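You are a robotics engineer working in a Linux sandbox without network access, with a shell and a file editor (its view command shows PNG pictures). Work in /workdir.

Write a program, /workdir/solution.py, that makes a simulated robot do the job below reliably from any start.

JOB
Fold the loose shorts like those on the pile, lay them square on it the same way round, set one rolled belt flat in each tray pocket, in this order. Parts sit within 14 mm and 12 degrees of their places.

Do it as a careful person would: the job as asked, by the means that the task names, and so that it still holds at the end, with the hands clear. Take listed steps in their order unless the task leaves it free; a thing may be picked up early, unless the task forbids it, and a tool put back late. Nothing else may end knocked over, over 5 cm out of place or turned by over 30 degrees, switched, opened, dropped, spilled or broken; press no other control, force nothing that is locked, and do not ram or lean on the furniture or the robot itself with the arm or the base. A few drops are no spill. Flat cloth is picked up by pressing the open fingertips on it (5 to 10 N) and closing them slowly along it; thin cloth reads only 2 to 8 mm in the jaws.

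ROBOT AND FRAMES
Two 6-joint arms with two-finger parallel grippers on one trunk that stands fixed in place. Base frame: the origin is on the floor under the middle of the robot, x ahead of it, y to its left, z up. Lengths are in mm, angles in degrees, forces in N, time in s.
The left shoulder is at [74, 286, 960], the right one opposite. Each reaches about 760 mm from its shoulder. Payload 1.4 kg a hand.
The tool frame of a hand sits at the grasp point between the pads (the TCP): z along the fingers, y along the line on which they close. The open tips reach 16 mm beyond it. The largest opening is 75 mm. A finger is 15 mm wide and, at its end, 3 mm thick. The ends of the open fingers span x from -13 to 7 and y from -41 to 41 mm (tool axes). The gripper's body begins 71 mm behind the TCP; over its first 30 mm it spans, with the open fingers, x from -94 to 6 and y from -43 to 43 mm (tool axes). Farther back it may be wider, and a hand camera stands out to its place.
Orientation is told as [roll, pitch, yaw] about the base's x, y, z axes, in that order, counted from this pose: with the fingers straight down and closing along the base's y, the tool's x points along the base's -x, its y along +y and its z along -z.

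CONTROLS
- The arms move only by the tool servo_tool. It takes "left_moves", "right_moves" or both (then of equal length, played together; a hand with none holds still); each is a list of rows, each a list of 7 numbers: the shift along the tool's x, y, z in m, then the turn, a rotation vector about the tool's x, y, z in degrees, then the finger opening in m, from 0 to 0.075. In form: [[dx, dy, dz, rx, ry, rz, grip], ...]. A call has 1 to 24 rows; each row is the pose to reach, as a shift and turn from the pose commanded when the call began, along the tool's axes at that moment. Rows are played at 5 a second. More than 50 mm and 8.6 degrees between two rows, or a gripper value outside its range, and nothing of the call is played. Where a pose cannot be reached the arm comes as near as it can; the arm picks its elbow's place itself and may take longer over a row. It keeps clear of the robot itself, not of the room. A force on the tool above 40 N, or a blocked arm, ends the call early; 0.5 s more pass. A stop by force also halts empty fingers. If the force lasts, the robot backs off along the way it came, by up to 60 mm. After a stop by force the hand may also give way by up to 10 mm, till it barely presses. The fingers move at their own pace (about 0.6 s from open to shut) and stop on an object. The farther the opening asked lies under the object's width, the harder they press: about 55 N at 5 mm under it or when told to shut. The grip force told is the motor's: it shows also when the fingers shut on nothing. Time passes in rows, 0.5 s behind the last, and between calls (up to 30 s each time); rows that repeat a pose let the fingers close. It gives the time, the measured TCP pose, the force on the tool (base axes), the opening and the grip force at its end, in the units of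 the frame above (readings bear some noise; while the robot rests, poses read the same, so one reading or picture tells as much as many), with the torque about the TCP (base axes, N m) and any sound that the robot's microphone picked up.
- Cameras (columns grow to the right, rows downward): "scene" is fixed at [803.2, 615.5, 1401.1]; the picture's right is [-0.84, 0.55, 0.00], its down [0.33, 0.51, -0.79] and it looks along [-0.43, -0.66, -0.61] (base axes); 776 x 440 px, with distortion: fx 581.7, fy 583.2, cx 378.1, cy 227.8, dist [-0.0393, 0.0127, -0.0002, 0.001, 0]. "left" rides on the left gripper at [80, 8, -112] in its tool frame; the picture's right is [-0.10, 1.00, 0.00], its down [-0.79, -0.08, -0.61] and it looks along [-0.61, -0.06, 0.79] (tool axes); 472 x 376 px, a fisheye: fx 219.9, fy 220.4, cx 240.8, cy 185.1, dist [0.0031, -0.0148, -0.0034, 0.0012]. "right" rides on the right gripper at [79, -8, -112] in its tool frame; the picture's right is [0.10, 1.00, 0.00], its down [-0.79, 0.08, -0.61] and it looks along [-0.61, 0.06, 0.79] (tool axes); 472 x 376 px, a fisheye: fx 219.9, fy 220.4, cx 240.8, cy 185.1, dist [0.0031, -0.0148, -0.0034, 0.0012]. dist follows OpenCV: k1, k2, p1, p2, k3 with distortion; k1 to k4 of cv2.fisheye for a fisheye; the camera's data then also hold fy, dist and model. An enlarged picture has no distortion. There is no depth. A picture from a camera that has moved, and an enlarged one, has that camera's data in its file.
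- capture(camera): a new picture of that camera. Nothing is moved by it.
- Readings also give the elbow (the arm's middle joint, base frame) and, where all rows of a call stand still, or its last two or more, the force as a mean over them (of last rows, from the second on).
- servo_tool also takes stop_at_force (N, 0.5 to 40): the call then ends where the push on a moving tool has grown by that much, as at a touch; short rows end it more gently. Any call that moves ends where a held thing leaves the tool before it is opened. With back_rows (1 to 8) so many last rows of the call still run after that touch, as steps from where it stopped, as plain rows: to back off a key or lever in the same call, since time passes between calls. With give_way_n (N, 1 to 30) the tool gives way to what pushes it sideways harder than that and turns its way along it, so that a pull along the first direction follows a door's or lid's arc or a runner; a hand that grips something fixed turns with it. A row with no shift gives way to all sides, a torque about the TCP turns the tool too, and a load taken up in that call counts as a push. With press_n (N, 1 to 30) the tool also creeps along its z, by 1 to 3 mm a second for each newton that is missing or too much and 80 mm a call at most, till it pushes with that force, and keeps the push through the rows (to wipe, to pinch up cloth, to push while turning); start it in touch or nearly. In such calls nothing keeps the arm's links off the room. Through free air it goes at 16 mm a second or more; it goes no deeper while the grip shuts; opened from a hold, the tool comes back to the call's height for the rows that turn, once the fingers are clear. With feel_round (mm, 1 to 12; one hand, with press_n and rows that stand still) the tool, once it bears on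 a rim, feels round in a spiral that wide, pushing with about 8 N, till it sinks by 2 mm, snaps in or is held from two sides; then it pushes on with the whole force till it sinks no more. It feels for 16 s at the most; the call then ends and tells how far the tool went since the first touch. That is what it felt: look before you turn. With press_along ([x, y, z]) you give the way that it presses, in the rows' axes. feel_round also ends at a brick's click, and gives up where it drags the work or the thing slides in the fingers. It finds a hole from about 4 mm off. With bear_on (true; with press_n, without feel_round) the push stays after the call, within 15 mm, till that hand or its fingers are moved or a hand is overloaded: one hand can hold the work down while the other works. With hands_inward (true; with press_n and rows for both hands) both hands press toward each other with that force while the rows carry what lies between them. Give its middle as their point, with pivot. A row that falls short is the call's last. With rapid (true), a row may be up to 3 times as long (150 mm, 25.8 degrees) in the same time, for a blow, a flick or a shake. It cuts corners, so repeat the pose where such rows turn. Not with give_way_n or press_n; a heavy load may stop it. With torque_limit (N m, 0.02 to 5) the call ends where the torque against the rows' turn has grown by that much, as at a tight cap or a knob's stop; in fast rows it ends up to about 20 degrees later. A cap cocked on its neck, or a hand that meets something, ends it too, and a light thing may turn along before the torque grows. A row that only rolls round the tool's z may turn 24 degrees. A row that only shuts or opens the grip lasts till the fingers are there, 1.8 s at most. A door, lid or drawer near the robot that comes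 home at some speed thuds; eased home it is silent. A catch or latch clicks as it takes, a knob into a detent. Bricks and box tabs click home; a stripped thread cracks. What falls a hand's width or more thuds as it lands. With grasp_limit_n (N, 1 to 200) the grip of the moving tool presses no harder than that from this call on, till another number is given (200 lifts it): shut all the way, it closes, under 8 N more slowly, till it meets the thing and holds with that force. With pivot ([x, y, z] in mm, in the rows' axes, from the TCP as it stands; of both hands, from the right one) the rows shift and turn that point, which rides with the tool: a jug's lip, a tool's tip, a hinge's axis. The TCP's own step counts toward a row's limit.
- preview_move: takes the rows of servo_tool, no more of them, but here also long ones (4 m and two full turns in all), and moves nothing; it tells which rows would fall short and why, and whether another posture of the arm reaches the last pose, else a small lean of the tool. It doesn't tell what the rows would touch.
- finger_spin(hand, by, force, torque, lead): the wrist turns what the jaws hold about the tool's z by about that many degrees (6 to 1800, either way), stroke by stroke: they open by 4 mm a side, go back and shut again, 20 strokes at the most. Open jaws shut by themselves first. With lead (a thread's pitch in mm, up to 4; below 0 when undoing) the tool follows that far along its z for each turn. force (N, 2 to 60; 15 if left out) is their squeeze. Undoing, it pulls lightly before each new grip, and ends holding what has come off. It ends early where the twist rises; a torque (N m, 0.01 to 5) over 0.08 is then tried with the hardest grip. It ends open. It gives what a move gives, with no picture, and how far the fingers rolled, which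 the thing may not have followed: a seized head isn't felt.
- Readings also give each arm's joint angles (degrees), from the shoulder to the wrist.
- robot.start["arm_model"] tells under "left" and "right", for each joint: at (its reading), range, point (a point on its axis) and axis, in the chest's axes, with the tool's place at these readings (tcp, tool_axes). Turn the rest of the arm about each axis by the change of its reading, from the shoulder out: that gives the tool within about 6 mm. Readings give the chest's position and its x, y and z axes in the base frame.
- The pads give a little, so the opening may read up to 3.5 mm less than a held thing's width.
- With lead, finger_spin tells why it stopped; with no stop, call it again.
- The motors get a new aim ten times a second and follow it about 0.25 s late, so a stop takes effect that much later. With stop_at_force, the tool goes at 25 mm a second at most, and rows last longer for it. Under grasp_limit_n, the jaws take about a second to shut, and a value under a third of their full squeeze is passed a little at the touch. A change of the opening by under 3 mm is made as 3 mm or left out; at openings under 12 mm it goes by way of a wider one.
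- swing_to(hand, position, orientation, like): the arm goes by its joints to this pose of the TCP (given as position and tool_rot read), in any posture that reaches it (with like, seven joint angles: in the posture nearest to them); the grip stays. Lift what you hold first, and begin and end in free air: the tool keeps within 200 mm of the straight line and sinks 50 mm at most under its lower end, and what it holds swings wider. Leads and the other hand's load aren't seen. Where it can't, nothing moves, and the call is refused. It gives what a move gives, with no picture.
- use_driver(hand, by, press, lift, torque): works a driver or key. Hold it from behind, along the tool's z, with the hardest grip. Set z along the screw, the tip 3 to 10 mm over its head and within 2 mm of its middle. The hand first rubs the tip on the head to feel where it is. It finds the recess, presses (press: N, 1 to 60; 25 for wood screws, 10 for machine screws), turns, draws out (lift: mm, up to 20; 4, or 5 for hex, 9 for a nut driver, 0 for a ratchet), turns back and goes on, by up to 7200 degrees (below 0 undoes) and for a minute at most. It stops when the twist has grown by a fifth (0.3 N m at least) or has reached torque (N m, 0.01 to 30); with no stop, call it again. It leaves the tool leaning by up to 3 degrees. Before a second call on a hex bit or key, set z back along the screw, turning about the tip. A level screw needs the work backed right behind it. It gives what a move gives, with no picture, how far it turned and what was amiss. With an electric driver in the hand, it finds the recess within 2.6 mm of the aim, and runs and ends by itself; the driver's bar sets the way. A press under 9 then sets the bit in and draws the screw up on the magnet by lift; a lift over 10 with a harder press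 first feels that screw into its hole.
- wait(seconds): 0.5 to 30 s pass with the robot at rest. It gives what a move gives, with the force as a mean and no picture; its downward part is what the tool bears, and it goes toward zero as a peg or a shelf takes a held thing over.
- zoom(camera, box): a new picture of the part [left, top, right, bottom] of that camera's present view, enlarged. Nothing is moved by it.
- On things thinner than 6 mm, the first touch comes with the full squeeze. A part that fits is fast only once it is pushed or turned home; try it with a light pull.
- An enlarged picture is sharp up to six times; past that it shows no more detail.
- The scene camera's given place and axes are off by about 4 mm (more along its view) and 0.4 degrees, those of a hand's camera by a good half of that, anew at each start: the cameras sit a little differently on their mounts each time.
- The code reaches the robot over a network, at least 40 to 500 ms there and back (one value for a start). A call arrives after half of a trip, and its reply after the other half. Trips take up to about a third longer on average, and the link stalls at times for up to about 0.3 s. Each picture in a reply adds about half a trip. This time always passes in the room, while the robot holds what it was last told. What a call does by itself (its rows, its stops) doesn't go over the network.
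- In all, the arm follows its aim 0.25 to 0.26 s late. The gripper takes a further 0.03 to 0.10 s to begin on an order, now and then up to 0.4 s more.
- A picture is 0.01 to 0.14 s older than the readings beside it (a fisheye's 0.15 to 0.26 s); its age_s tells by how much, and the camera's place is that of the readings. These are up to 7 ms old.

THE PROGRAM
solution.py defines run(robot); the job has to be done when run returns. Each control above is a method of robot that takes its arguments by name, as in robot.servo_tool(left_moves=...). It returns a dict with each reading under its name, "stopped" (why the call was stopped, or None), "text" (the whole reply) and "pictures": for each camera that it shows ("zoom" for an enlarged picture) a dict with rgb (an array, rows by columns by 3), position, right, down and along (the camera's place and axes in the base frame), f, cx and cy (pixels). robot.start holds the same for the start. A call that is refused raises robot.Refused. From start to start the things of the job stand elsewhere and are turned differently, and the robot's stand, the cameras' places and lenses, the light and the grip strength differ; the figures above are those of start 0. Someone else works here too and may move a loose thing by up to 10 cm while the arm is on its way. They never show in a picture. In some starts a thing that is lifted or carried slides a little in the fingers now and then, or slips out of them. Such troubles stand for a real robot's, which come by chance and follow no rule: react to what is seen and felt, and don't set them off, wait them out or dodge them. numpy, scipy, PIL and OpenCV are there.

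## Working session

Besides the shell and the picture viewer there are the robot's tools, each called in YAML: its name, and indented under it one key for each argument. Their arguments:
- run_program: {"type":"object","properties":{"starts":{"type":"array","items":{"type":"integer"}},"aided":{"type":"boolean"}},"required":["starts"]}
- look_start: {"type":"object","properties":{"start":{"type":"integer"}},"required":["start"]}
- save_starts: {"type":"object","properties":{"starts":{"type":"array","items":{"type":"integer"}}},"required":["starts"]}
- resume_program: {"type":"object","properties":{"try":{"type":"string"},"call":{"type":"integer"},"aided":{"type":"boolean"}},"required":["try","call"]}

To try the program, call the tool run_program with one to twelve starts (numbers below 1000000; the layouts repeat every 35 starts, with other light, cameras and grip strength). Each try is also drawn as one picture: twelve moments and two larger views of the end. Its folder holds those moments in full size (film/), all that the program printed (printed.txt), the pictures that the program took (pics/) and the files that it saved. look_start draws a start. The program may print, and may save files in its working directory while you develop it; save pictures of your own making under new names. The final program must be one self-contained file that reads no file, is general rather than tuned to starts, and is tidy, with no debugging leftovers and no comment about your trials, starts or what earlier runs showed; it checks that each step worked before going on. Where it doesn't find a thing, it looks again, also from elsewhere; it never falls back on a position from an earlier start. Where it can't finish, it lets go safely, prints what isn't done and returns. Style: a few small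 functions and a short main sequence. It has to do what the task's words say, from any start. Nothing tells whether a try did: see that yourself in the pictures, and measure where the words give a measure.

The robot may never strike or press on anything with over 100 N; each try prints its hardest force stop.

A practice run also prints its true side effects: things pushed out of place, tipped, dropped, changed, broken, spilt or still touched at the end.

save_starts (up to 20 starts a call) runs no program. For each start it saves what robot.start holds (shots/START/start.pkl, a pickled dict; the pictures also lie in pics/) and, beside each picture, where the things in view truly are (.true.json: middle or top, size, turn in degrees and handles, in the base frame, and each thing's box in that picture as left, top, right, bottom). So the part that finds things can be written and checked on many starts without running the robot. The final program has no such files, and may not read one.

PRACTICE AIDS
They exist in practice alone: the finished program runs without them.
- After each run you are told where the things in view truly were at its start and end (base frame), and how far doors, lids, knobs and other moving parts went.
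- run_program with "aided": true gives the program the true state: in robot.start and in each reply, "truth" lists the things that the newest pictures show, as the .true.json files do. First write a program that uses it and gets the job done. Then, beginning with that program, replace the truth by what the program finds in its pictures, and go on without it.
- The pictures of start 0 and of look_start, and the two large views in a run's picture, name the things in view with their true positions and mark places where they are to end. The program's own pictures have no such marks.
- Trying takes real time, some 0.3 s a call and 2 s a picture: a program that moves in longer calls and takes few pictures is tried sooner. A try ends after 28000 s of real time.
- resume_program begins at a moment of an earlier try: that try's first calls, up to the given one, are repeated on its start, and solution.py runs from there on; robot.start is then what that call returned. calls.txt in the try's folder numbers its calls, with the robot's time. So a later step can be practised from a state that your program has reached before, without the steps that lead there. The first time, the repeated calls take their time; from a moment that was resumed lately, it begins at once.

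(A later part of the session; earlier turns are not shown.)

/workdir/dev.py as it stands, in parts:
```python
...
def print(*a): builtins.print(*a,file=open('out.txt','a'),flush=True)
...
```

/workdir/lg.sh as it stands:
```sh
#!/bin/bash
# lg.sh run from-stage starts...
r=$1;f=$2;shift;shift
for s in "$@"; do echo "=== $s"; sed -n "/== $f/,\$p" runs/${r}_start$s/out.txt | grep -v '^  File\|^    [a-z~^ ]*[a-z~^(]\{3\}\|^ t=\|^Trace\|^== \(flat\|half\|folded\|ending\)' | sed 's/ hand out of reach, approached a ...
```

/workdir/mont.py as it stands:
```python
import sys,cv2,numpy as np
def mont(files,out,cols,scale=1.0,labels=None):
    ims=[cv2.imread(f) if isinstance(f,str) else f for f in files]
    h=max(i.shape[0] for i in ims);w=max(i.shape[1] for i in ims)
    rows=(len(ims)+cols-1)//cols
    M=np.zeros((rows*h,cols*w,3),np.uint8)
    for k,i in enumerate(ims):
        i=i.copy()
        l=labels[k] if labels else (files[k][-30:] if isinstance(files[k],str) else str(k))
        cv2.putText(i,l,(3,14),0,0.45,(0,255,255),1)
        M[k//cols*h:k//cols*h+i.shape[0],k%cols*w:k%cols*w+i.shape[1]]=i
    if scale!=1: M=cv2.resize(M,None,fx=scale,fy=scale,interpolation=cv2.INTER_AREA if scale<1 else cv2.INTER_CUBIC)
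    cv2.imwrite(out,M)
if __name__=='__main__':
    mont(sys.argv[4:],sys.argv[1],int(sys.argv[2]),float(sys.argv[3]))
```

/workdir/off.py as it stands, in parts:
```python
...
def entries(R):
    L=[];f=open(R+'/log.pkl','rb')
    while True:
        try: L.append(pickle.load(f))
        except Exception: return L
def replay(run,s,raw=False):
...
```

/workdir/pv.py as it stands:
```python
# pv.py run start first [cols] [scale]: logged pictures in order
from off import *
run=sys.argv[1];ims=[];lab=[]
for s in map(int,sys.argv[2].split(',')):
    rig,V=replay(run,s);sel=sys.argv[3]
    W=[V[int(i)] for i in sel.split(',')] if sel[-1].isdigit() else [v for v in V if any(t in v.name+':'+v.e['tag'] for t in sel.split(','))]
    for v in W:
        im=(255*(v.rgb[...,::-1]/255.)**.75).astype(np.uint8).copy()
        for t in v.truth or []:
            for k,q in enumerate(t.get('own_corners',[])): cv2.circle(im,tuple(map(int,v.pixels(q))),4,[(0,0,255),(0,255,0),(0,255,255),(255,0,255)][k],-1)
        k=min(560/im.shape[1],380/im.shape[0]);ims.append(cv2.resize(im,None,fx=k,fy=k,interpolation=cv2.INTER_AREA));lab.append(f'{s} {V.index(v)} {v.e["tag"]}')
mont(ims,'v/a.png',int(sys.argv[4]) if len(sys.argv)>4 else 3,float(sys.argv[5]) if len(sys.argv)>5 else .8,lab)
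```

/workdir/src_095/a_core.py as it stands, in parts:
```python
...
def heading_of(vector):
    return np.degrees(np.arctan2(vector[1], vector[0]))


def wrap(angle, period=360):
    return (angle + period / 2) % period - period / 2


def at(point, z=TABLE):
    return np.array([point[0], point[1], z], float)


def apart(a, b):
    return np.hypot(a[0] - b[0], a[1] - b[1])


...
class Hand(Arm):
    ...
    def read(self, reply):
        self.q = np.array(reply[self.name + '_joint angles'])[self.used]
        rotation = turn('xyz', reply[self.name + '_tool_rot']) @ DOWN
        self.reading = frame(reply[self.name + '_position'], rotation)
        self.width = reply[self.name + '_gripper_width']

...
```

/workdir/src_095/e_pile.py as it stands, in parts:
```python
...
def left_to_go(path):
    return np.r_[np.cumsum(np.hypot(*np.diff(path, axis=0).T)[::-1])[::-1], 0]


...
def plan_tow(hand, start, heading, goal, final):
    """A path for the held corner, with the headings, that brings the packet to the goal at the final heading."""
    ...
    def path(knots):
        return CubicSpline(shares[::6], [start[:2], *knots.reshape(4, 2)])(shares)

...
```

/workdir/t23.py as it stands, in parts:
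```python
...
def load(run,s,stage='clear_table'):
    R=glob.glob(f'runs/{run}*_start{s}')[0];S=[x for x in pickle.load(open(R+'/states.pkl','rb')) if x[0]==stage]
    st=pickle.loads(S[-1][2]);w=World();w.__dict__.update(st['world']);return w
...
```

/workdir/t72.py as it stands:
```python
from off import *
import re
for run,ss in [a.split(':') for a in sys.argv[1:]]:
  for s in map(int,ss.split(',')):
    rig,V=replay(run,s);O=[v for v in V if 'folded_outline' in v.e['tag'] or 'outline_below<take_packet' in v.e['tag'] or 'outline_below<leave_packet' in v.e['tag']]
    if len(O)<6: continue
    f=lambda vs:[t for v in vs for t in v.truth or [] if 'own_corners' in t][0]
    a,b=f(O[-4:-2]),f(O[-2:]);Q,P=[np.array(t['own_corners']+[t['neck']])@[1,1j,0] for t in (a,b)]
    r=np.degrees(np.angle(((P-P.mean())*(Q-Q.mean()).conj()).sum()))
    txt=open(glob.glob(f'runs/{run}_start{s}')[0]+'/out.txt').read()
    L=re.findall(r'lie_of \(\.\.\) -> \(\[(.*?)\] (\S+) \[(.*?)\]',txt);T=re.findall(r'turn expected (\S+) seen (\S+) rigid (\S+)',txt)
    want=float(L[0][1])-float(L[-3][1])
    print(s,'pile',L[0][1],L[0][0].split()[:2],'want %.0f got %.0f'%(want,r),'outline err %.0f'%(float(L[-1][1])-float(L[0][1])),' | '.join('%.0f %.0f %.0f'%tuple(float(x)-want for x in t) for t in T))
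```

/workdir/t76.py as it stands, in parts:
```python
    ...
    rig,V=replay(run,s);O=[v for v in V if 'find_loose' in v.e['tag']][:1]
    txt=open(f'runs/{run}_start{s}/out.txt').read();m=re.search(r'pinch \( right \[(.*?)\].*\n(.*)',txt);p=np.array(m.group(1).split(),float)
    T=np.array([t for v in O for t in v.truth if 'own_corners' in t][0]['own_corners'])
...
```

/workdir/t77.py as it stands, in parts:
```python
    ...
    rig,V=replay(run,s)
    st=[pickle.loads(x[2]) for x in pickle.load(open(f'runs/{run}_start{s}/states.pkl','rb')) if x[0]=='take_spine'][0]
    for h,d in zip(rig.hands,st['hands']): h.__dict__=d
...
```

View /workdir/v/a.png

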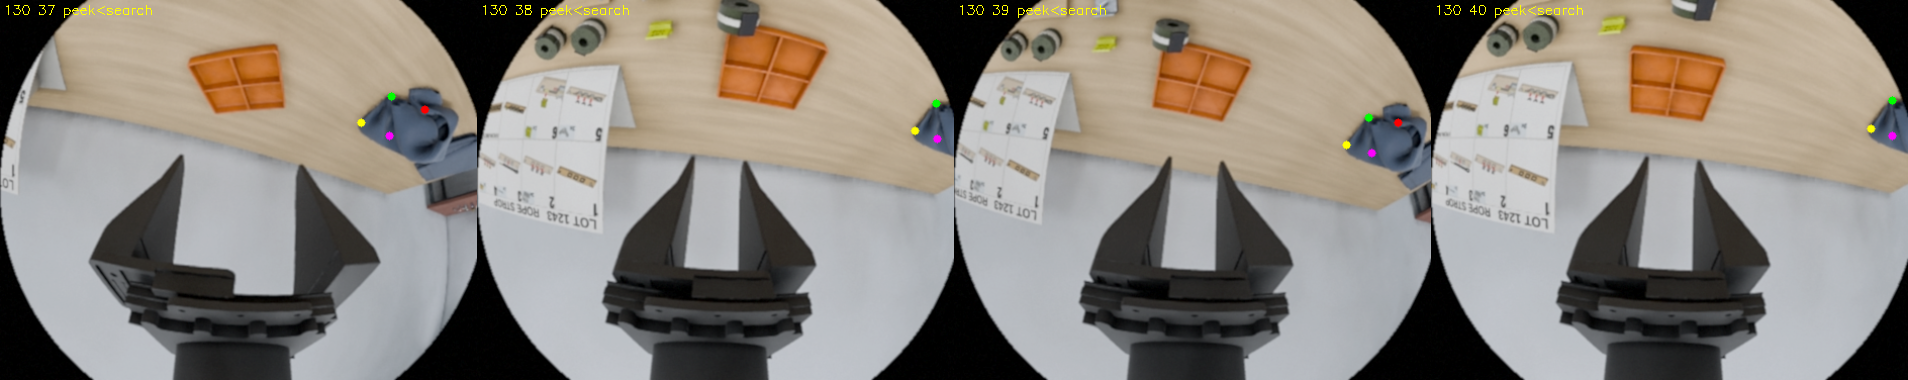

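```bash
cd /workdir; cat > t78.py <<'E'
from off import *
import os
for R in sorted(glob.glob('runs/07[5-9]*')+glob.glob('runs/08[5-9]*')+glob.glob('runs/09[0-9]*')):
    if not os.path.exists(R+'/log.pkl'): continue
    L=[e for e in entries(R) if e['truth']];out=[]
    for a,b in zip(L,L[1:]):
        f=lambda e,n:[np.array(t['centre']) for t in e['truth'] if t['name']==n]
        for n in ('rolled belt','orange tray','blue work shorts','folded work shorts'):
            A,B=f(a,n),f(b,n)
            if len(A)!=len(B) or not A: continue
            gone=[p for p in A if min(np.linalg.norm(p-q) for q in B)>12];new=[q for q in B if min(np.linalg.norm(p-q) for p in A)>12]
            if len(gone)==1==len(new):
                d=np.linalg.norm(gone[0]-new[0]);dt=b['t']-a['t']
                if (dt<9 and 'tow' not in b['tag']) or (d<103 and n!='blue work shorts'):
                    dist=[int(min(np.linalg.norm(e['pose'][h][0]-gone[0]) for h in ('left','right'))) for e in (a,b)]
                    out.append(f"{n.split()[-1]} t={a['t']:.0f}+{dt:.0f} {gone[0].astype(int)}->{new[0].astype(int)} d={d:.0f} hand {dist}")
    if out: print(R[5:],*out,sep='\n    ')
E
python3 t78.py
```

```text
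075_start2
    belt t=130+19 [ 284 -268  758]->[ 346 -301  758] d=70 hand [188, 187]
    belt t=246+4 [ 231 -619  933]->[ 286 -691  934] d=91 hand [8, 90]
    belt t=296+3 [ 229 -613  939]->[ 278 -678  942] d=81 hand [8, 88]
    belt t=344+17 [ 268 -683  760]->[ 247 -643  825] d=79 hand [187, 86]
075_start30
    belt t=184+22 [539 293 758]->[506 349 758] d=65 hand [188, 187]
075_start5
    belt t=132+24 [ 352 -369  758]->[ 363 -406  758] d=39 hand [191, 187]
    belt t=160+17 [ 359 -256  758]->[ 296 -290  758] d=72 hand [189, 188]
075_start9
    belt t=172+15 [322 100 758]->[349 142 758] d=50 hand [189, 188]
077_start14
    belt t=120+20 [263 -30 758]->[331 -80 758] d=84 hand [187, 190]
    shorts t=561+6 [669 647 761]->[619 797 761] d=158 hand [128, 270]
    shorts t=571+6 [619 797 761]->[536 844 770] d=96 hand [129, 247]
    shorts t=580+4 [536 844 770]->[460 906 782] d=99 hand [152, 247]
    shorts t=589+6 [459 906 782]->[406 952 786] d=70 hand [150, 209]
077_start18
    shorts t=492+7 [482 157 752]->[615 529 758] d=395 hand [151, 516]
    shorts t=506+3 [615 529 758]->[623 688 760] d=159 hand [139, 285]
    shorts t=514+4 [623 688 760]->[546 740 769] d=93 hand [148, 253]
    shorts t=522+4 [546 740 769]->[458 763 781] d=92 hand [161, 254]
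    shorts t=531+5 [458 763 781]->[401 791 783] d=64 hand [163, 226]
077_start2
    belt t=130+19 [ 284 -268  758]->[ 348 -301  758] d=72 hand [187, 188]
    shorts t=529+6 [480 141 753]->[498 335 759] d=195 hand [146, 338]
    shorts t=543+4 [498 335 759]->[542 500 760] d=171 hand [149, 306]
    shorts t=552+5 [542 500 760]->[496 578 771] d=91 hand [150, 247]
    shorts t=561+5 [495 578 771]->[428 625 782] d=83 hand [157, 240]
    shorts t=571+6 [428 625 782]->[377 670 784] d=68 hand [159, 225]
    tray t=746+18 [579  22 751]->[603  74 751] d=57 hand [302, 279]
077_start5
    belt t=134+20 [ 352 -369  758]->[ 282 -343  758] d=75 hand [190, 192]
077_start9
    belt t=144+14 [395 -97 758]->[ 410 -175  758] d=79 hand [187, 190]
    shorts t=484+4 [470 156 754]->[457 320 760] d=165 hand [139, 304]
    shorts t=494+4 [457 320 760]->[498 491 759] d=176 hand [145, 309]
    shorts t=502+4 [498 491 759]->[506 600 769] d=110 hand [143, 251]
    shorts t=508+4 [506 600 769]->[460 688 782] d=100 hand [148, 250]
    shorts t=516+5 [460 688 782]->[447 748 784] d=61 hand [150, 204]
    belt t=617+16 [ 516 -515  758]->[ 516 -420  794] d=102 hand [188, 471]
078_start0
    belt t=123+19 [ 483 -180  758]->[ 527 -119  758] d=75 hand [188, 188]
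    tray t=198+22 [ 664 -195  751]->[ 635 -282  751] d=92 hand [300, 315]
    shorts t=423+25 [502 572 764]->[499 587 764] d=15 hand [371, 367]
    tray t=565+19 [ 635 -282  751]->[ 662 -191  751] d=95 hand [299, 282]
078_start13
    belt t=572+20 [ 680 -200  758]->[ 619 -122  762] d=99 hand [185, 342]
078_start30
    tray t=673+17 [644 -12 751]->[699  28 751] d=68 hand [312, 262]
078_start4
    belt t=259+22 [ 517 -572  758]->[ 493 -566  758] d=25 hand [122, 141]
    belt t=280+21 [ 493 -566  758]->[ 509 -575  758] d=18 hand [140, 141]
    tray t=329+22 [ 665 -198  751]->[ 676 -193  751] d=12 hand [264, 262]
078_start5
    belt t=134+18 [ 352 -369  758]->[ 389 -446  758] d=85 hand [191, 193]
    belt t=155+20 [ 389 -446  758]->[ 379 -417  758] d=31 hand [190, 193]
    shorts t=433+29 [532 429 764]->[533 457 764] d=28 hand [372, 368]
078_start9
    belt t=566+17 [ 513 -515  758]->[ 504 -505  758] d=13 hand [188, 469]
079_start0
    shorts t=398+3 [473 115 745]->[481 114 772] d=28 hand [156, 178]
    shorts t=402+5 [481 114 772]->[521 -18 884] d=178 hand [172, 299]
    shorts t=406+4 [521 -18 884]->[540 -98 968] d=118 hand [189, 248]
    shorts t=410+3 [540 -98 968]->[ 535 -100  933] d=35 hand [190, 173]
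    shorts t=413+4 [ 535 -100  933]->[511   6 884] d=119 hand [192, 174]
    shorts t=417+3 [511   6 884]->[504  74 819] d=94 hand [193, 151]
    shorts t=420+4 [504  74 819]->[505 118 775] d=62 hand [185, 158]
    shorts t=424+3 [505 118 775]->[506 143 757] d=31 hand [171, 173]
    shorts t=427+3 [506 143 757]->[504 175 753] d=32 hand [172, 181]
085_start0
    belt t=124+20 [ 498 -279  758]->[ 438 -284  758] d=60 hand [188, 207]
085_start2
    tray t=725+17 [581  23 751]->[600  71 751] d=52 hand [312, 278]
085_start5
    belt t=133+24 [ 352 -369  758]->[ 379 -417  758] d=55 hand [191, 189]
086_start27
    tray t=737+15 [617 -43 751]->[638 -12 751] d=37 hand [312, 284]
086_start31
    belt t=626+19 [ 562 -583  758]->[ 542 -579  758] d=20 hand [189, 720]
086_start39
    belt t=200+19 [346 235 758]->[340 224 758] d=13 hand [188, 188]
086_start40
    belt t=120+19 [ 352 -369  758]->[ 380 -416  758] d=55 hand [192, 189]
086_start49
    belt t=626+17 [ 518 -456  758]->[ 505 -454  758] d=13 hand [188, 524]
088_start36
    belt t=135+16 [ 409 -327  758]->[ 356 -373  758] d=70 hand [187, 195]
088_start56
    belt t=127+16 [ 593 -330  758]->[ 690 -353  758] d=100 hand [183, 163]
    belt t=147+16 [499  32 758]->[571 -14 758] d=85 hand [188, 188]
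    belt t=622+18 [ 669 -269  758]->[ 684 -183  762] d=87 hand [187, 311]
090_start74
    tray t=107+12 [530 102 751]->[514  92 751] d=19 hand [51, 308]
092_start109
    belt t=202+18 [340 225 758]->[332 215 758] d=13 hand [182, 187]
092_start43
    belt t=138+21 [ 323 -264  758]->[ 367 -300  758] d=57 hand [189, 189]
    belt t=162+24 [ 428 -244  758]->[ 445 -280  758] d=40 hand [191, 190]
092_start45
    belt t=161+23 [ 464 -262  758]->[ 426 -284  758] d=44 hand [188, 199]
092_start46
    belt t=123+22 [ 355 -257  758]->[ 440 -281  758] d=88 hand [188, 195]
    tray t=720+18 [604 -19 751]->[669  29 751] d=81 hand [313, 258]
092_start50
    belt t=639+16 [ 516 -584  758]->[ 502 -575  758] d=17 hand [188, 490]
093_start52
    belt t=178+22 [ 416 -244  758]->[ 406 -292  758] d=49 hand [186, 197]
    tray t=834+20 [636 -69 751]->[716 -48 751] d=83 hand [315, 255]
093_start54
    belt t=571+20 [ 403 -312  758]->[ 478 -330  758] d=77 hand [187, 341]
093_start55
    belt t=163+20 [ 502 -238  758]->[ 513 -259  758] d=24 hand [187, 188]
    tray t=244+23 [ 659 -167  751]->[ 682 -260  751] d=96 hand [304, 296]
    tray t=605+23 [ 682 -260  751]->[ 664 -163  751] d=99 hand [305, 305]
093_start57
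    tray t=718+16 [613 -36 751]->[639 -19 751] d=31 hand [309, 282]
093_start59
    belt t=112+15 [ 395 -290  758]->[ 455 -275  758] d=62 hand [190, 190]
    belt t=130+17 [ 455 -275  758]->[ 440 -281  758] d=16 hand [188, 191]
    tray t=677+13 [594  -4 751]->[601  10 751] d=16 hand [314, 290]
093_start60
    belt t=679+20 [ 670 -105  772]->[ 691 -101  772] d=21 hand [549, 301]
093_start61
    tray t=203+21 [ 506 -256  751]->[ 542 -302  751] d=58 hand [300, 287]
    tray t=539+18 [ 542 -302  751]->[ 506 -255  751] d=59 hand [301, 300]
093_start63
    belt t=106+15 [ 331 -210  758]->[ 384 -201  758] d=54 hand [189, 189]
093_start77
    belt t=631+17 [ 628 -396  758]->[ 637 -464  758] d=69 hand [190, 313]
094_start64
    belt t=164+22 [ 380 -262  758]->[ 367 -302  758] d=42 hand [187, 195]
    tray t=244+26 [ 592 -219  751]->[ 680 -260  751] d=97 hand [303, 257]
094_start67
    belt t=173+20 [ 574 -252  758]->[ 520 -258  758] d=54 hand [187, 205]
094_start68
    belt t=126+17 [ 336 -287  758]->[ 436 -281  758] d=100 hand [191, 200]
    tray t=224+22 [ 625 -221  751]->[ 677 -261  751] d=66 hand [303, 274]
    tray t=977+25 [ 677 -261  751]->[ 625 -217  751] d=68 hand [303, 314]
    belt t=1062+21 [ 519 -286  758]->[ 617 -270  762] d=99 hand [188, 268]
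094_start70
    belt t=144+26 [ 498 -279  758]->[ 438 -285  758] d=60 hand [194, 209]
094_start71
    belt t=151+18 [ 409 -327  758]->[ 479 -357  758] d=76 hand [187, 192]
094_start72
    belt t=116+21 [ 284 -268  758]->[ 346 -302  758] d=71 hand [188, 190]
    tray t=838+16 [581  24 751]->[601  70 751] d=50 hand [311, 285]
094_start78
    belt t=126+17 [ 428 -244  758]->[ 426 -286  758] d=42 hand [187, 193]
094_start89
    belt t=124+16 [336  -3 758]->[259  43 758] d=90 hand [187, 188]
094_start90
    belt t=148+19 [ 502 -238  758]->[ 510 -262  758] d=25 hand [189, 189]
    tray t=226+24 [ 659 -167  751]->[ 670 -258  751] d=92 hand [305, 298]
094_start95
    belt t=182+18 [495 -82 758]->[ 413 -134  758] d=97 hand [188, 188]
    belt t=204+19 [ 413 -134  758]->[ 436 -214  758] d=83 hand [183, 230]
095_start100
    tray t=891+19 [646  -6 751]->[699  31 751] d=65 hand [312, 261]
095_start104
    tray t=544+20 [612 -32 751]->[597 -37 751] d=16 hand [286, 293]
095_start110
    belt t=126+16 [ 352 -369  758]->[ 443 -356  758] d=92 hand [191, 191]
    belt t=146+21 [ 443 -356  758]->[ 379 -419  758] d=90 hand [189, 217]
    belt t=211+19 [ 430 -383  758]->[ 459 -395  758] d=31 hand [190, 187]
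095_start130
    belt t=220+18 [ 524 -255  768]->[ 509 -256  768] d=15 hand [259, 228]
    tray t=220+18 [ 615 -188  751]->[ 681 -260  751] d=98 hand [299, 270]
095_start82
    belt t=648+20 [ 684 -286  758]->[ 674 -221  758] d=66 hand [189, 380]
095_start83
    belt t=501+22 [ 682 -200  758]->[ 624 -122  762] d=97 hand [190, 348]
095_start84
    tray t=285+22 [ 716 -149  751]->[ 696 -151  751] d=20 hand [290, 298]
095_start88
    belt t=199+19 [393 -68 758]->[364  26 758] d=98 hand [186, 189]
095_start91
    belt t=155+17 [ 593 -330  758]->[ 533 -270  758] d=85 hand [190, 216]
095_start97
    tray t=766+20 [614 -37 751]->[633  -8 751] d=35 hand [313, 283]
```

```bash
cd /workdir; sed -i "s/O=\[v for v in V if 'folded_outline' in v.e\['tag'\] or .*/O=[v for v in V if 'folded_outline' in v.e['tag'] or 'outline_below' in v.e['tag']]/" t72.py; python3 t72.py 093:51,52,54,57,58,59,61,63,77,144 095:110,79,83,84,88,91,97,100,101,104,82,130; for s in 84 110 91 83; do ./lg.sh 095 take_packet $s | head -16; done; cat tv.py
```

```text
51 pile -24.1 ['492.8', '677.9'] want -26 got -24 outline err 0 -32 -31 -29 | -20 -31 -27 | -19 -14 -16 | 5 3 8
52 pile -12.2 ['532.9', '692.9'] want -14 got -10 outline err 1 -60 -58 -54 | -27 -31 -27 | -17 -11 -8 | 8 4 10
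54 pile 10.1 ['505.7', '627.7'] want 11 got 26 outline err 4 -82 -84 -75 | -37 -43 -40 | -18 -27 -15 | -18 -12 -4
57 pile 11.4 ['407.1', '741.7'] want 9 got 17 outline err 3 -64 -70 -66 | -28 -36 -35 | -21 -19 -17 | -1 -7 3
58 pile -1.0 ['547.5', '565.5'] want -1 got 7 outline err 2 -84 -77 -73 | -37 -39 -36 | -18 -18 -13 | -6 -7 2
59 pile 11.6 ['541.6', '625.7'] want 12 got 16 outline err 2 -79 -78 -70 | -35 -34 -32 | -13 -17 -11 | -12 -18 -9
61 pile -12.9 ['498.3', '623.2'] want -15 got -11 outline err -1 -53 -52 -50 | -26 -31 -27 | -18 -12 -10 | 7 3 7
63 pile -6.6 ['477.9', '668.8'] want -6 got -6 outline err -2 -60 -59 -58 | -29 -40 -38 | -24 -16 -19 | 5 5 8
77 pile 8.1 ['483.6', '587.9'] want 6 got 16 outline err 5 -85 -81 -72 | -36 -37 -32 | -16 -16 -9 | -5 -9 3
144 pile 4.9 ['491.4', '842.2'] want 2 got 4 outline err -3 -57 -54 -52 | -24 -22 -21 | -6 1 1 | 14 7 10
110 pile -3.0 ['529.', '435.2'] want -8 got -16 outline err -4 -81 -66 -64 | -40 -30 -29 | 7 1 5 | 13 -0 8
79 pile -24.3 ['454.9', '735.1'] want -24 got -18 outline err -1 -20 -24 -22 | -10 -16 -15 | -6 -3 -0 | 15 11 15
83 pile -1.0 ['623.6', '648.4'] want -2 got -4 outline err -1 -78 -75 -68 | -38 -39 -33 | -9 -11 -8 | 6 -1 3
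84 pile 6.6 ['413.4', '936.3'] want 4 got 29 outline err 0 -40 -20 -15 | -7 -9 1 | 3 -1 11 | 4 -8 12
88 pile 22.6 ['411.1', '795.9'] want 20 got 21 outline err -2 -70 -68 -64 | -29 -36 -30 | -14 -15 -8 | 7 1 10
91 pile 9.2 ['508.1', '591.5'] want 9 got 16 outline err 4 -85 -85 -76 | -36 -39 -36 | -13 -21 -11 | -10 -17 -4
97 pile -3.1 ['490.6', '842.5'] want -4 got -4 outline err -3 -48 -53 -48 | -24 -31 -24 | -12 -6 -2 | 16 9 15
100 pile -2.4 ['502.4', '859.7'] want -1 got 5 outline err 1 -54 -53 -49 | -21 -21 -14 | 1 -2 0 | 6 1 6
101 pile -10.3 ['488.2', '776.7'] want -13 got -10 outline err -1 -51 -56 -49 | -22 -28 -22 | -11 -4 1 | 16 12 17
104 pile 0.3 ['447.5', '884.5'] want -4 got -3 outline err -5 -53 -52 -46 | -21 -24 -16 | -5 -1 4 | 16 2 12
82 pile 1.7 ['551.', '666.2'] want -2 got -0 outline err -0 -82 -75 -71 | -35 -37 -32 | -9 -11 -6 | 6 -4 7
130 pile -6.8 ['521.9', '670.8'] want -10 got -8 outline err -3 -71 -69 -61 | -33 -36 -30 | -10 -7 -4 | 14 6 16
=== 84
== take_packet t 537.9 real 1115
553 lie_of (..) -> ([413.4 936.3] 6.6 [277.2 314.3])
565 lie_of (..) -> ([494.9 137.1] 2.7 [255.7 302. ])
     sc 5 l e=[ 0.6 -0.1 -1.2] F=[ 0.5 -1.5  2. ] T=-2.2
     sc 8 l e=[-0.8  0.3 -1.8] F=[-1.2 -1.1  1.2] T=-2.2
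581 scoop ( {left:([372.2 197.5 743. ] R)} 70 8) -> None w 6.8 0.0
== tow t 580.8 real 1183
turn expected -36.0 seen -16.0 rigid -11.0 [653.6 748.9 810. ]
turn expected -2.7 seen -4.7 rigid 5.2 [551.8 853.3 810. ]
turn expected 6.7 seen 2.7 rigid 14.7 [442.6 904.4 810. ]
turn expected 8.0 seen -4.0 rigid 16.4 [366.8 941.6 810. ]
== leave_packet t 626.4 real 1476
626 lie_of (..) -> ([413.4 936.3] 6.6 [277.2 314.3])
651 lie_of (..) -> ([413.  954.2] 6.9 [295.9 335.9])
RESULT centre [-3, 54, 21] corners [[74, 203, -19], [-123, 135, 14], [-55, -118, 18], [125, -72, 27]] own [[131, -61, 35], [96, -108, 7], [112, 55, 57], [129, 50, 24]] neck [74, 203, -19] 82
=== 110
== take_packet t 517.8 real 1197
531 lie_of (..) -> ([529.  435.2] -3.0 [268.6 299. ])
542 lie_of (..) -> ([495.5 -28.6] 5.3 [273.  278.6])
     sc 5 l e=[ 0.9  0.3 -1.2] F=[-0.3 -0.5  2.4] T=-2.8
     sc 8 l e=[-0.8  1.3 -2.8] F=[-1.   0.7  0.8] T=-2.8
557 scoop ( {left:([358.1  53.4 743. ] R)} 70 8) -> None w 9.4 0.0
== tow t 556.6 real 1255
turn expected -89.7 seen -74.7 rigid -72.0 [627.2 246.9 810. ]
turn expected -48.1 seen -38.1 rigid -37.2 [646.3 375.3 810. ]
turn expected -1.7 seen -7.7 rigid -3.0 [518.9 403.6 810. ]
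turn expected 4.6 seen -8.4 rigid -0.3 [419.6 456.2 810. ]
== leave_packet t 590.0 real 1465
590 lie_of (..) -> ([529.  435.2] -3.0 [268.6 299. ])
611 lie_of (..) -> ([506.8 438.9] -6.9 [296.2 308.2])
TROUBLE the shorts do not lie square on the pile
=== 91
== take_packet t 458.9 real 1087
472 lie_of (..) -> ([508.1 591.5] 9.2 [274.8 301.2])
483 lie_of (..) -> ([487.4  77.6] 0.3 [253.4 311.9])
     sc 5 l e=[ 0.5 -0.   1.8] F=[ 0.6 -0.2  1.3] T=0.5
     sc 8 l e=[-0.3  0.   1.3] F=[-1.1  0.   0.2] T=0.5
500 scoop ( {left:([360.  187.8 743. ] R)} 70 8) -> None w 7.3 0.0
== tow t 500.3 real 1146
turn expected -76.5 seen -76.5 rigid -67.6 [655.3 416.9 810. ]
turn expected -27.2 seen -30.2 rigid -26.6 [630.3 571.7 810. ]
turn expected -4.0 seen -12.0 rigid -1.9 [535.4 616.1 810. ]
turn expected -0.8 seen -7.8 rigid 4.9 [461.1 674.1 810. ]
== leave_packet t 537.0 real 1401
537 lie_of (..) -> ([508.1 591.5] 9.2 [274.8 301.2])
554 lie_of (..) -> ([506.9 600.6] 13.7 [279.2 330. ])
RESULT centre [-10, 36, 19] corners [[92, 185, -2], [-128, 157, 29], [-113, -114, 24], [105, -129, -8]] own [[109, -117, -3], [78, -143, 7], [109, 23, 52], [103, 19, 18]] neck [92, 185, -2] 
=== 83
== take_packet t 375.9 real 874
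387 lie_of (..) -> ([623.6 648.4] -1.0 [268.8 299.9])
395 lie_of (..) -> ([494.4 107.2] 0.7 [254.1 286.1])
     sc 5 l e=[ 0.4  0.3 -1.3] F=[ 2.4 -2.6 -2.1] T=-2.6
     sc 8 l e=[-1.4  0.5 -1.9] F=[-0.6  0.2  1. ] T=-2.6
407 scoop ( {left:([368.  203.7 743. ] R)} 70 8) -> None w 8.6 0.0
== tow t 407.3 real 922
turn expected -79.6 seen -76.6 rigid -70.1 [741.3 449.3 810. ]
turn expected -39.4 seen -40.4 rigid -34.7 [744.6 587.5 810. ]
turn expected -11.1 seen -13.1 rigid -9.8 [644.1 650.2 810. ]
turn expected 4.7 seen -2.3 rigid 1.5 [544.3 681.8 810. ]
== leave_packet t 434.5 real 1100
434 lie_of (..) -> ([623.6 648.4] -1.0 [268.8 299.9])
450 lie_of (..) -> ([614.1 638.3] -2.3 [267.3 311. ])
RESULT centre [-18, 2, 20] corners [[-117, 153, 22], [-146, -129, 21], [62, -162, 2], [131, 103, 19]] own [[57, -152, 26], [62, -162, 2], [90, -86, 28], [84, -31, 13]] neck [130, 93, 20] 810
# tv.py run starts tagfilter : ortho mosaics of the logged pairs
from off import *
run=sys.argv[1];S=list(map(int,sys.argv[2].split(',')));tags=sys.argv[3].split(',');box=eval(sys.argv[4]) if len(sys.argv)>4 else (160,800,-400,520);cell=float(sys.argv[5]) if len(sys.argv)>5 else 2.4
def ortho(vs,box,cell,z=745):
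    G=Grid(box[:2],box[2:],cell);acc=np.zeros((*G.x.shape,3));W=np.full(G.x.shape,1e-30)
    for v in vs:
        px=v.pixels(np.dstack([G.x,G.y,0*G.x+z])).astype(np.float32)
        im=cv2.remap(v.rgb[...,::-1].copy(),px,None,cv2.INTER_CUBIC)/np.exp(v.rig.wood[v.name][::-1])*[150,180,205]
        w=v.clear(px)*(500/np.hypot(np.hypot(G.x-v.eye[0],G.y-v.eye[1]),v.eye[2]-z))**16;acc+=im*w[...,None];W+=w
    im=np.clip(255*(np.maximum(acc/W[...,None],0)/255)**.8,0,255).astype(np.uint8)
    for v in vs[-1:]:
        for t in v.truth or []:
            for k,q in enumerate(t.get('own_corners',[])): cv2.circle(im,tuple(map(int,G.cells(np.array(q)))),2,[(0,0,255),(0,255,0),(0,255,255),(255,0,255)][k],-1)
    return im[::-1,::-1].copy()
ims=[];lab=[]
for s in S:
    rig,V=replay(run,s)
    for tag in tags:
        W=[v for v in V if tag in v.e['tag']][-2:]
        ims.append(ortho(W,box,cell));lab.append(f'{s} {tag}')
mont(ims,'v/a.png',len(tags) if len(tags)>1 else 3,1,lab)
```

```bash
cd /workdir; python3 pv.py 095 84,110,91,82 watch_tow 4 1
```

```text
(no output)
```

View /workdir/v/a.png

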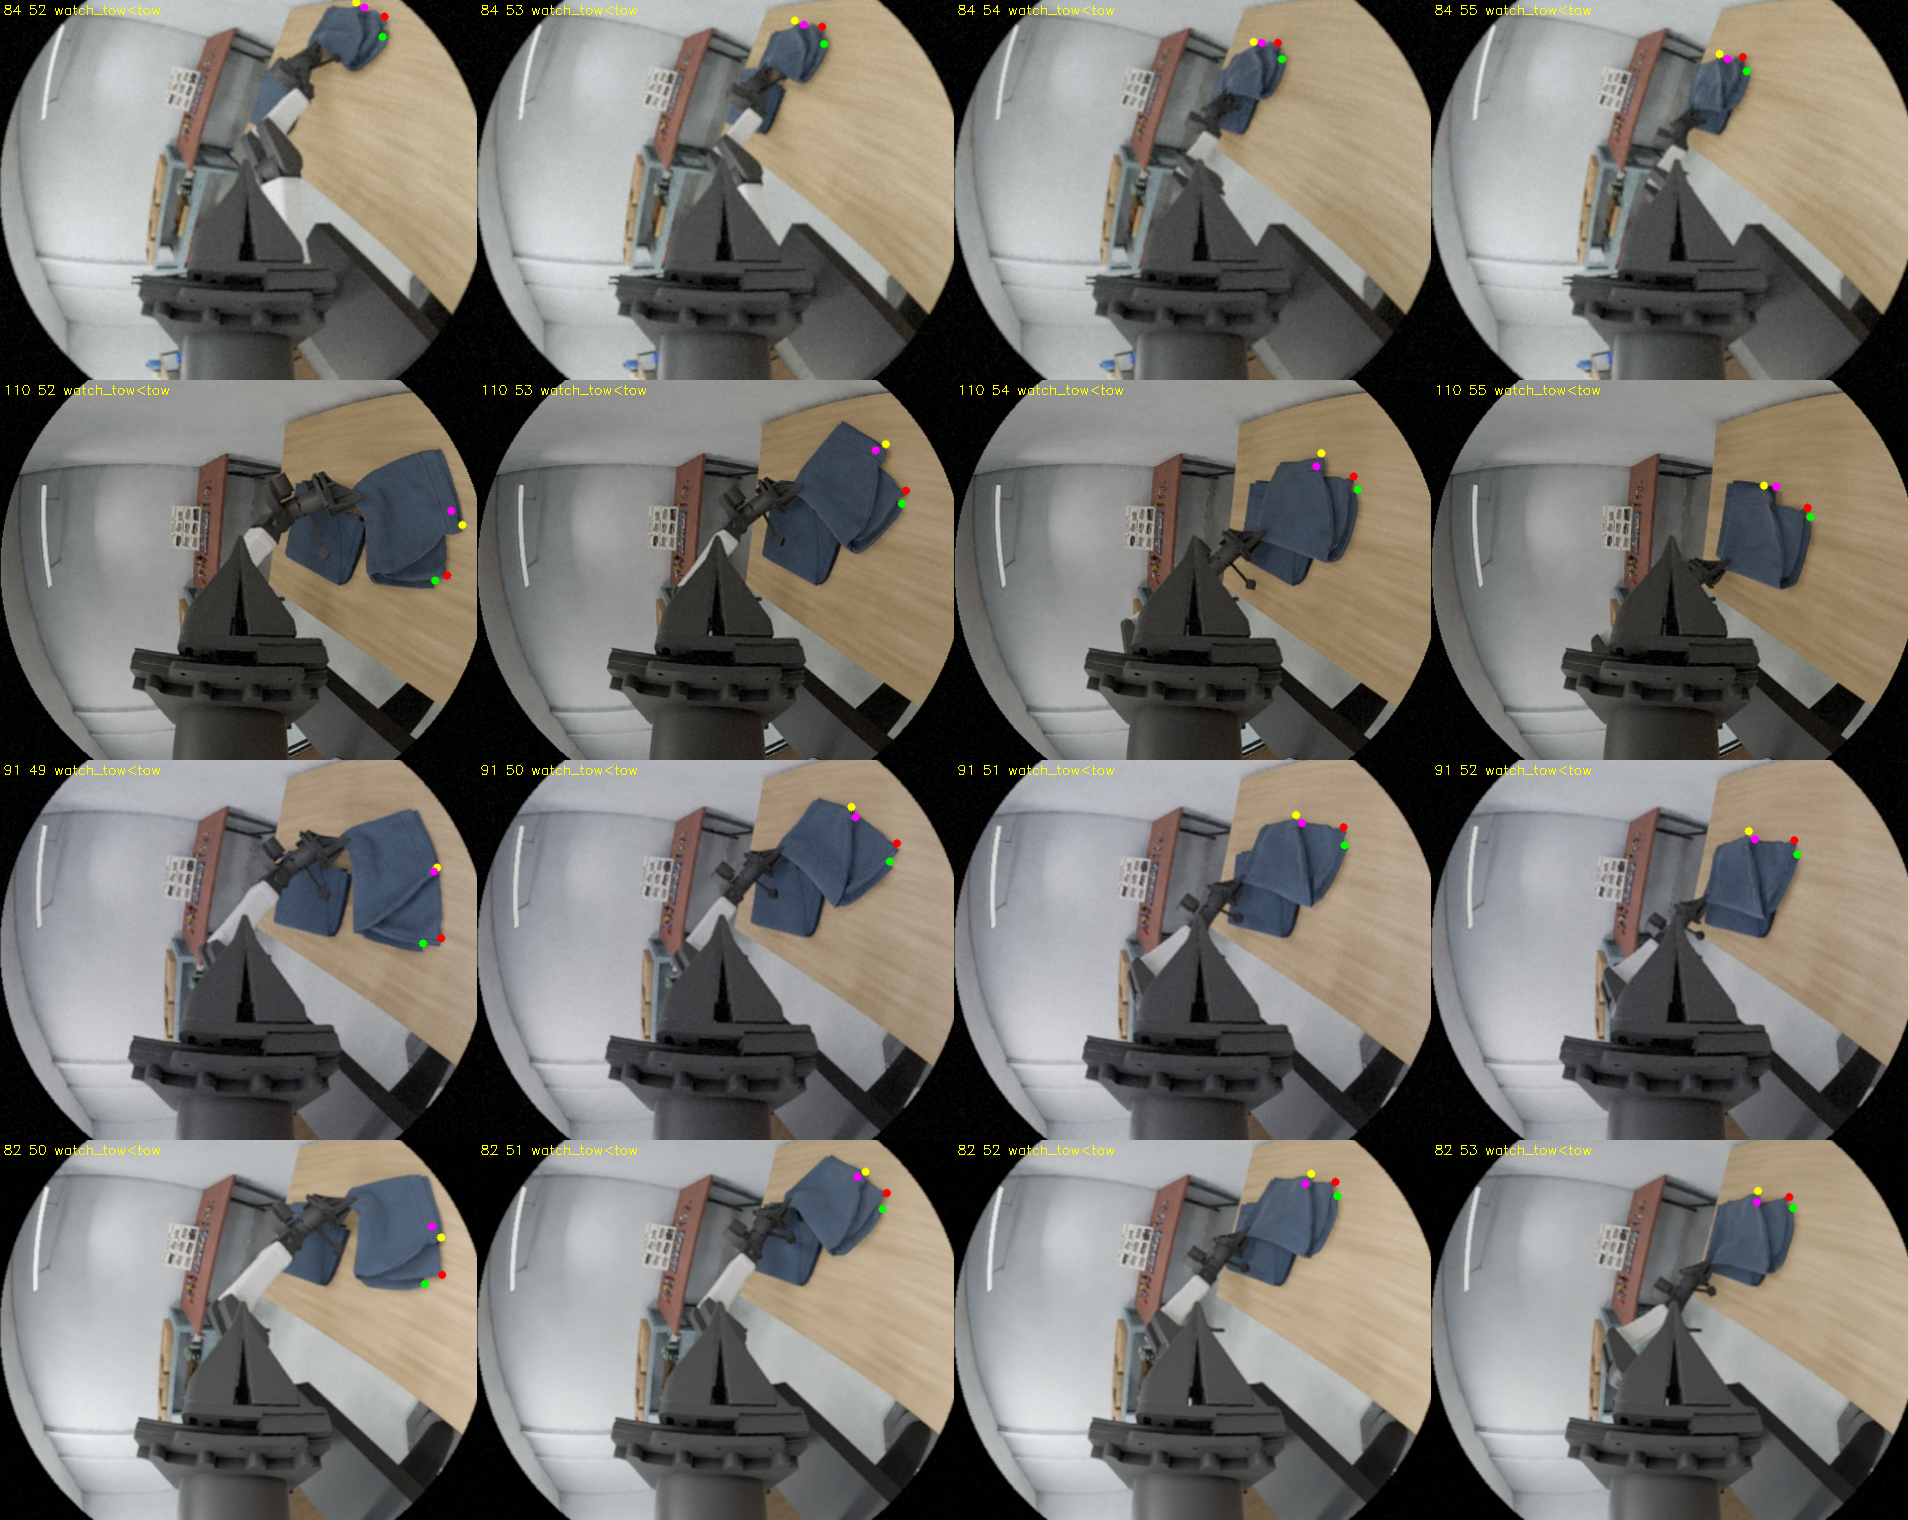

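```bash
cd /workdir; cat > t79.py <<'E'
from off import *
import re
D=[]
for run,ss,bias in (('092','43,45,46,50',0),('093','51,52,54,57,58,59,61,63,77,144,60',0),('094','68,72',5),('095','110,79,83,84,88,91,97,100,101,104,82,130',5)):
  for s in map(int,ss.split(',')):
    rig,V=replay(run,s);S=pickle.load(open(f'runs/{run}_start{s}/states.pkl','rb'))
    st={x[0]:pickle.loads(x[2]) for x in S}
    if 'leave_packet' not in st: continue
    point,goal,pull,final,shape=st['tow']['world']['tow'];rig.left.__dict__=st['tow']['hands'][0];hand=rig.left
    txt=open(f'runs/{run}_start{s}/out.txt').read();T=np.array(re.findall(r'turn expected (\S+) seen (\S+) rigid (\S+)',txt),float)
    W=[v for v in V if 'watch_tow' in v.e['tag']];k=V.index(W[0]);k2=V.index(W[-1])
    sh=lambda vs:[t for v in vs for t in v.truth or [] if 'own_corners' in t][0]
    t0=sh(V[k-2:k]);tr=[sh([v]) for v in W]+[sh(V[k2+1:k2+4])]
    legs=[];turned=0;j=0;p0=point.copy()
    for rest in (430,280,170,85,0):
        pts,hs=plan_tow(hand,point,pull+turned,goal,pull+final);tg=left_to_go(pts)
        leg=[i for i in range(1,len(pts)) if tg[i]>=rest][::-int(np.ceil(24/tg[-2]))][::-1]
        if not leg: continue
        legs.append(dict(path=np.array([point[:2]]+[pts[i] for i in leg]),rest=rest,exp=hs[leg[-1]]-pull,seen=T[j,1] if rest else np.nan,truth=tr[j]))
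        if rest: point=at(pts[leg[-1]]);turned=T[j,1]+bias
        j+=1
    pile=[t for v in V for t in v.truth or [] if t['name'].startswith('folded') and t['centre'][2]>758][0]
    D.append(dict(run=run,s=s,p0=p0,goal=goal,pull=pull,final=final,t0=t0,legs=legs,pile=pile,shape=shape))
    c0=np.array(t0['centre'])[:2]-p0[:2];ph0=heading_of(-c0)
    print(run,s,'r0 %.0f ph0-pull %.0f want %.0f'%(np.hypot(*c0),wrap(ph0-pull),final),' | '.join('e%.0f s%.0f c%.0f r%.0f'%(l['exp']-final,l['seen']-final,wrap(heading_of(l['path'][-1]-np.array(l['truth']['centre'])[:2])-ph0-final),apart(l['path'][-1],l['truth']['centre'])) for l in legs),'end-goal',(legs[-1]['path'][-1]-goal[:2]).round())
pickle.dump(D,open('tows.pkl','wb'))
E
python3 t79.py
```

```text
092 43 r0 139 ph0-pull 11 want 11 e-83 s-76 c-71 r104 | e-34 s-36 c-35 r127 | e-17 s-16 c-16 r135 | e-3 s-8 c-2 r133 | e-2 snan c0 r142 end-goal [-1.  1.]
092 45 r0 139 ph0-pull 15 want -7 e-76 s-71 c-70 r110 | e-38 s-40 c-38 r117 | e-16 s-8 c-14 r135 | e10 s-4 c5 r139 | e-5 snan c-1 r140 end-goal [-3.  2.]
092 46 r0 139 ph0-pull 12 want 8 e-77 s-77 c-77 r114 | e-33 s-37 c-40 r126 | e-19 s-20 c-21 r133 | e-10 s-14 c-12 r133 | e-2 snan c1 r136 end-goal [-1.  1.]
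092 50 r0 145 ph0-pull 10 want -7 e-54 s-57 c-57 r124 | e-23 s-30 c-30 r130 | e-19 s-13 c-16 r143 | e6 s-1 c5 r149 | e-2 snan c2 r151 end-goal [-1.  0.]
093 51 r0 142 ph0-pull 14 want -26 e-32 s-31 c-31 r133 | e-20 s-31 c-29 r130 | e-19 s-14 c-18 r141 | e5 s3 c5 r149 | e0 snan c-1 r147 end-goal [-0. -0.]
093 52 r0 144 ph0-pull 11 want -14 e-59 s-58 c-57 r123 | e-27 s-31 c-31 r129 | e-17 s-11 c-14 r142 | e8 s4 c4 r146 | e-0 snan c-4 r144 end-goal [-0.  0.]
093 54 r0 144 ph0-pull 12 want 11 e-83 s-84 c-82 r118 | e-37 s-43 c-47 r133 | e-18 s-27 c-24 r142 | e-18 s-12 c-13 r144 | e3 snan c4 r143 end-goal [2. 3.]
093 57 r0 137 ph0-pull 13 want 9 e-65 s-70 c-70 r116 | e-28 s-36 c-38 r122 | e-21 s-19 c-24 r133 | e-2 s-7 c-4 r127 | e-2 snan c0 r140 end-goal [-1.  1.]
093 58 r0 140 ph0-pull 11 want -1 e-84 s-77 c-76 r112 | e-37 s-39 c-40 r124 | e-18 s-18 c-18 r138 | e-6 s-7 c-3 r135 | e-0 snan c1 r146 end-goal [0. 0.]
093 59 r0 140 ph0-pull 12 want 12 e-79 s-78 c-77 r111 | e-35 s-34 c-39 r126 | e-13 s-17 c-17 r134 | e-12 s-18 c-16 r136 | e-4 snan c-3 r141 end-goal [-3.  3.]
093 61 r0 140 ph0-pull 13 want -15 e-53 s-52 c-52 r120 | e-26 s-31 c-30 r118 | e-18 s-12 c-14 r134 | e7 s3 c3 r139 | e-0 snan c-4 r137 end-goal [-0. -0.]
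093 63 r0 141 ph0-pull 13 want -6 e-60 s-59 c-60 r131 | e-29 s-40 c-40 r132 | e-24 s-16 c-23 r142 | e5 s5 c3 r145 | e2 snan c-7 r146 end-goal [-0.  1.]
093 77 r0 137 ph0-pull 12 want 6 e-85 s-81 c-78 r105 | e-36 s-37 c-39 r123 | e-16 s-16 c-18 r129 | e-6 s-9 c-7 r131 | e-1 snan c0 r133 end-goal [-1.  1.]
093 144 r0 141 ph0-pull 13 want 2 e-57 s-54 c-53 r115 | e-23 s-21 c-23 r123 | e-6 s1 c-5 r140 | e14 s7 c6 r141 | e-2 snan c-6 r143 end-goal [-1. -1.]
093 60 r0 152 ph0-pull 10 want -11 e-70 s-63 c-62 r135 | e-32 s-36 c-37 r140 | e-19 s-18 c-18 r154 | e-4 s-5 c-2 r159 | e-0 snan c2 r158 end-goal [0. 0.]
094 68 r0 142 ph0-pull 12 want -3 e-67 s-66 c-67 r123 | e-28 s-37 c-39 r128 | e-18 s-20 c-22 r143 | e3 s-2 c-1 r145 | e0 snan c-8 r146 end-goal [-0. -0.]
094 72 r0 147 ph0-pull 10 want 4 e-64 s-64 c-68 r131 | e-28 s-40 c-43 r136 | e-21 s-23 c-26 r144 | e2 s-2 c-2 r145 | e1 snan c-8 r160 end-goal [-0.  0.]
095 110 r0 131 ph0-pull 13 want -8 e-81 s-66 c-63 r87 | e-40 s-30 c-31 r103 | e7 s1 c2 r111 | e13 s-0 c4 r115 | e-4 snan c-11 r118 end-goal [-3. -0.]
095 79 r0 142 ph0-pull 9 want -24 e-20 s-24 c-27 r135 | e-10 s-16 c-19 r137 | e-6 s-3 c-5 r141 | e15 s11 c9 r144 | e3 snan c-7 r130 end-goal [-1.  2.]
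095 83 r0 139 ph0-pull 10 want -2 e-78 s-75 c-71 r113 | e-38 s-39 c-37 r119 | e-9 s-11 c-12 r141 | e6 s-1 c-3 r140 | e-0 snan c-10 r146 end-goal [-0. -0.]
095 84 r0 116 ph0-pull 12 want 4 e-40 s-20 c-27 r86 | e-7 s-9 c-8 r88 | e3 s-1 c-1 r102 | e4 s-8 c2 r112 | e-4 snan c7 r108 end-goal [-2. -2.]
095 88 r0 135 ph0-pull 13 want 20 e-70 s-68 c-69 r110 | e-29 s-36 c-36 r117 | e-14 s-15 c-16 r131 | e7 s1 c1 r132 | e0 snan c-9 r134 end-goal [-0. -0.]
095 91 r0 148 ph0-pull 10 want 9 e-85 s-85 c-82 r117 | e-36 s-39 c-43 r133 | e-13 s-21 c-19 r138 | e-10 s-17 c-13 r143 | e-1 snan c-1 r142 end-goal [-0.  0.]
095 97 r0 139 ph0-pull 10 want -4 e-48 s-53 c-52 r116 | e-24 s-31 c-28 r118 | e-12 s-5 c-7 r131 | e16 s9 c8 r139 | e2 snan c-8 r134 end-goal [-1.  2.]
095 100 r0 130 ph0-pull 12 want -1 e-54 s-53 c-51 r110 | e-21 s-21 c-17 r109 | e1 s-2 c-2 r127 | e6 s1 c2 r136 | e0 snan c-1 r124 end-goal [-0. -0.]
095 101 r0 142 ph0-pull 8 want -13 e-51 s-56 c-55 r120 | e-21 s-28 c-26 r122 | e-11 s-4 c-6 r137 | e16 s12 c10 r139 | e5 snan c-4 r135 end-goal [-2.  4.]
095 104 r0 130 ph0-pull 12 want -4 e-53 s-52 c-50 r102 | e-21 s-24 c-21 r107 | e-5 s-1 c-3 r125 | e16 s2 c6 r128 | e-3 snan c-7 r124 end-goal [-2. -1.]
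095 82 r0 139 ph0-pull 14 want -2 e-82 s-75 c-74 r101 | e-35 s-37 c-36 r111 | e-9 s-11 c-13 r133 | e6 s-4 c-2 r134 | e-2 snan c-6 r135 end-goal [-1.  0.]
095 130 r0 137 ph0-pull 10 want -10 e-71 s-69 c-66 r112 | e-33 s-36 c-35 r119 | e-10 s-7 c-10 r134 | e14 s7 c8 r135 | e1 snan c-9 r135 end-goal [-0.  1.]
```

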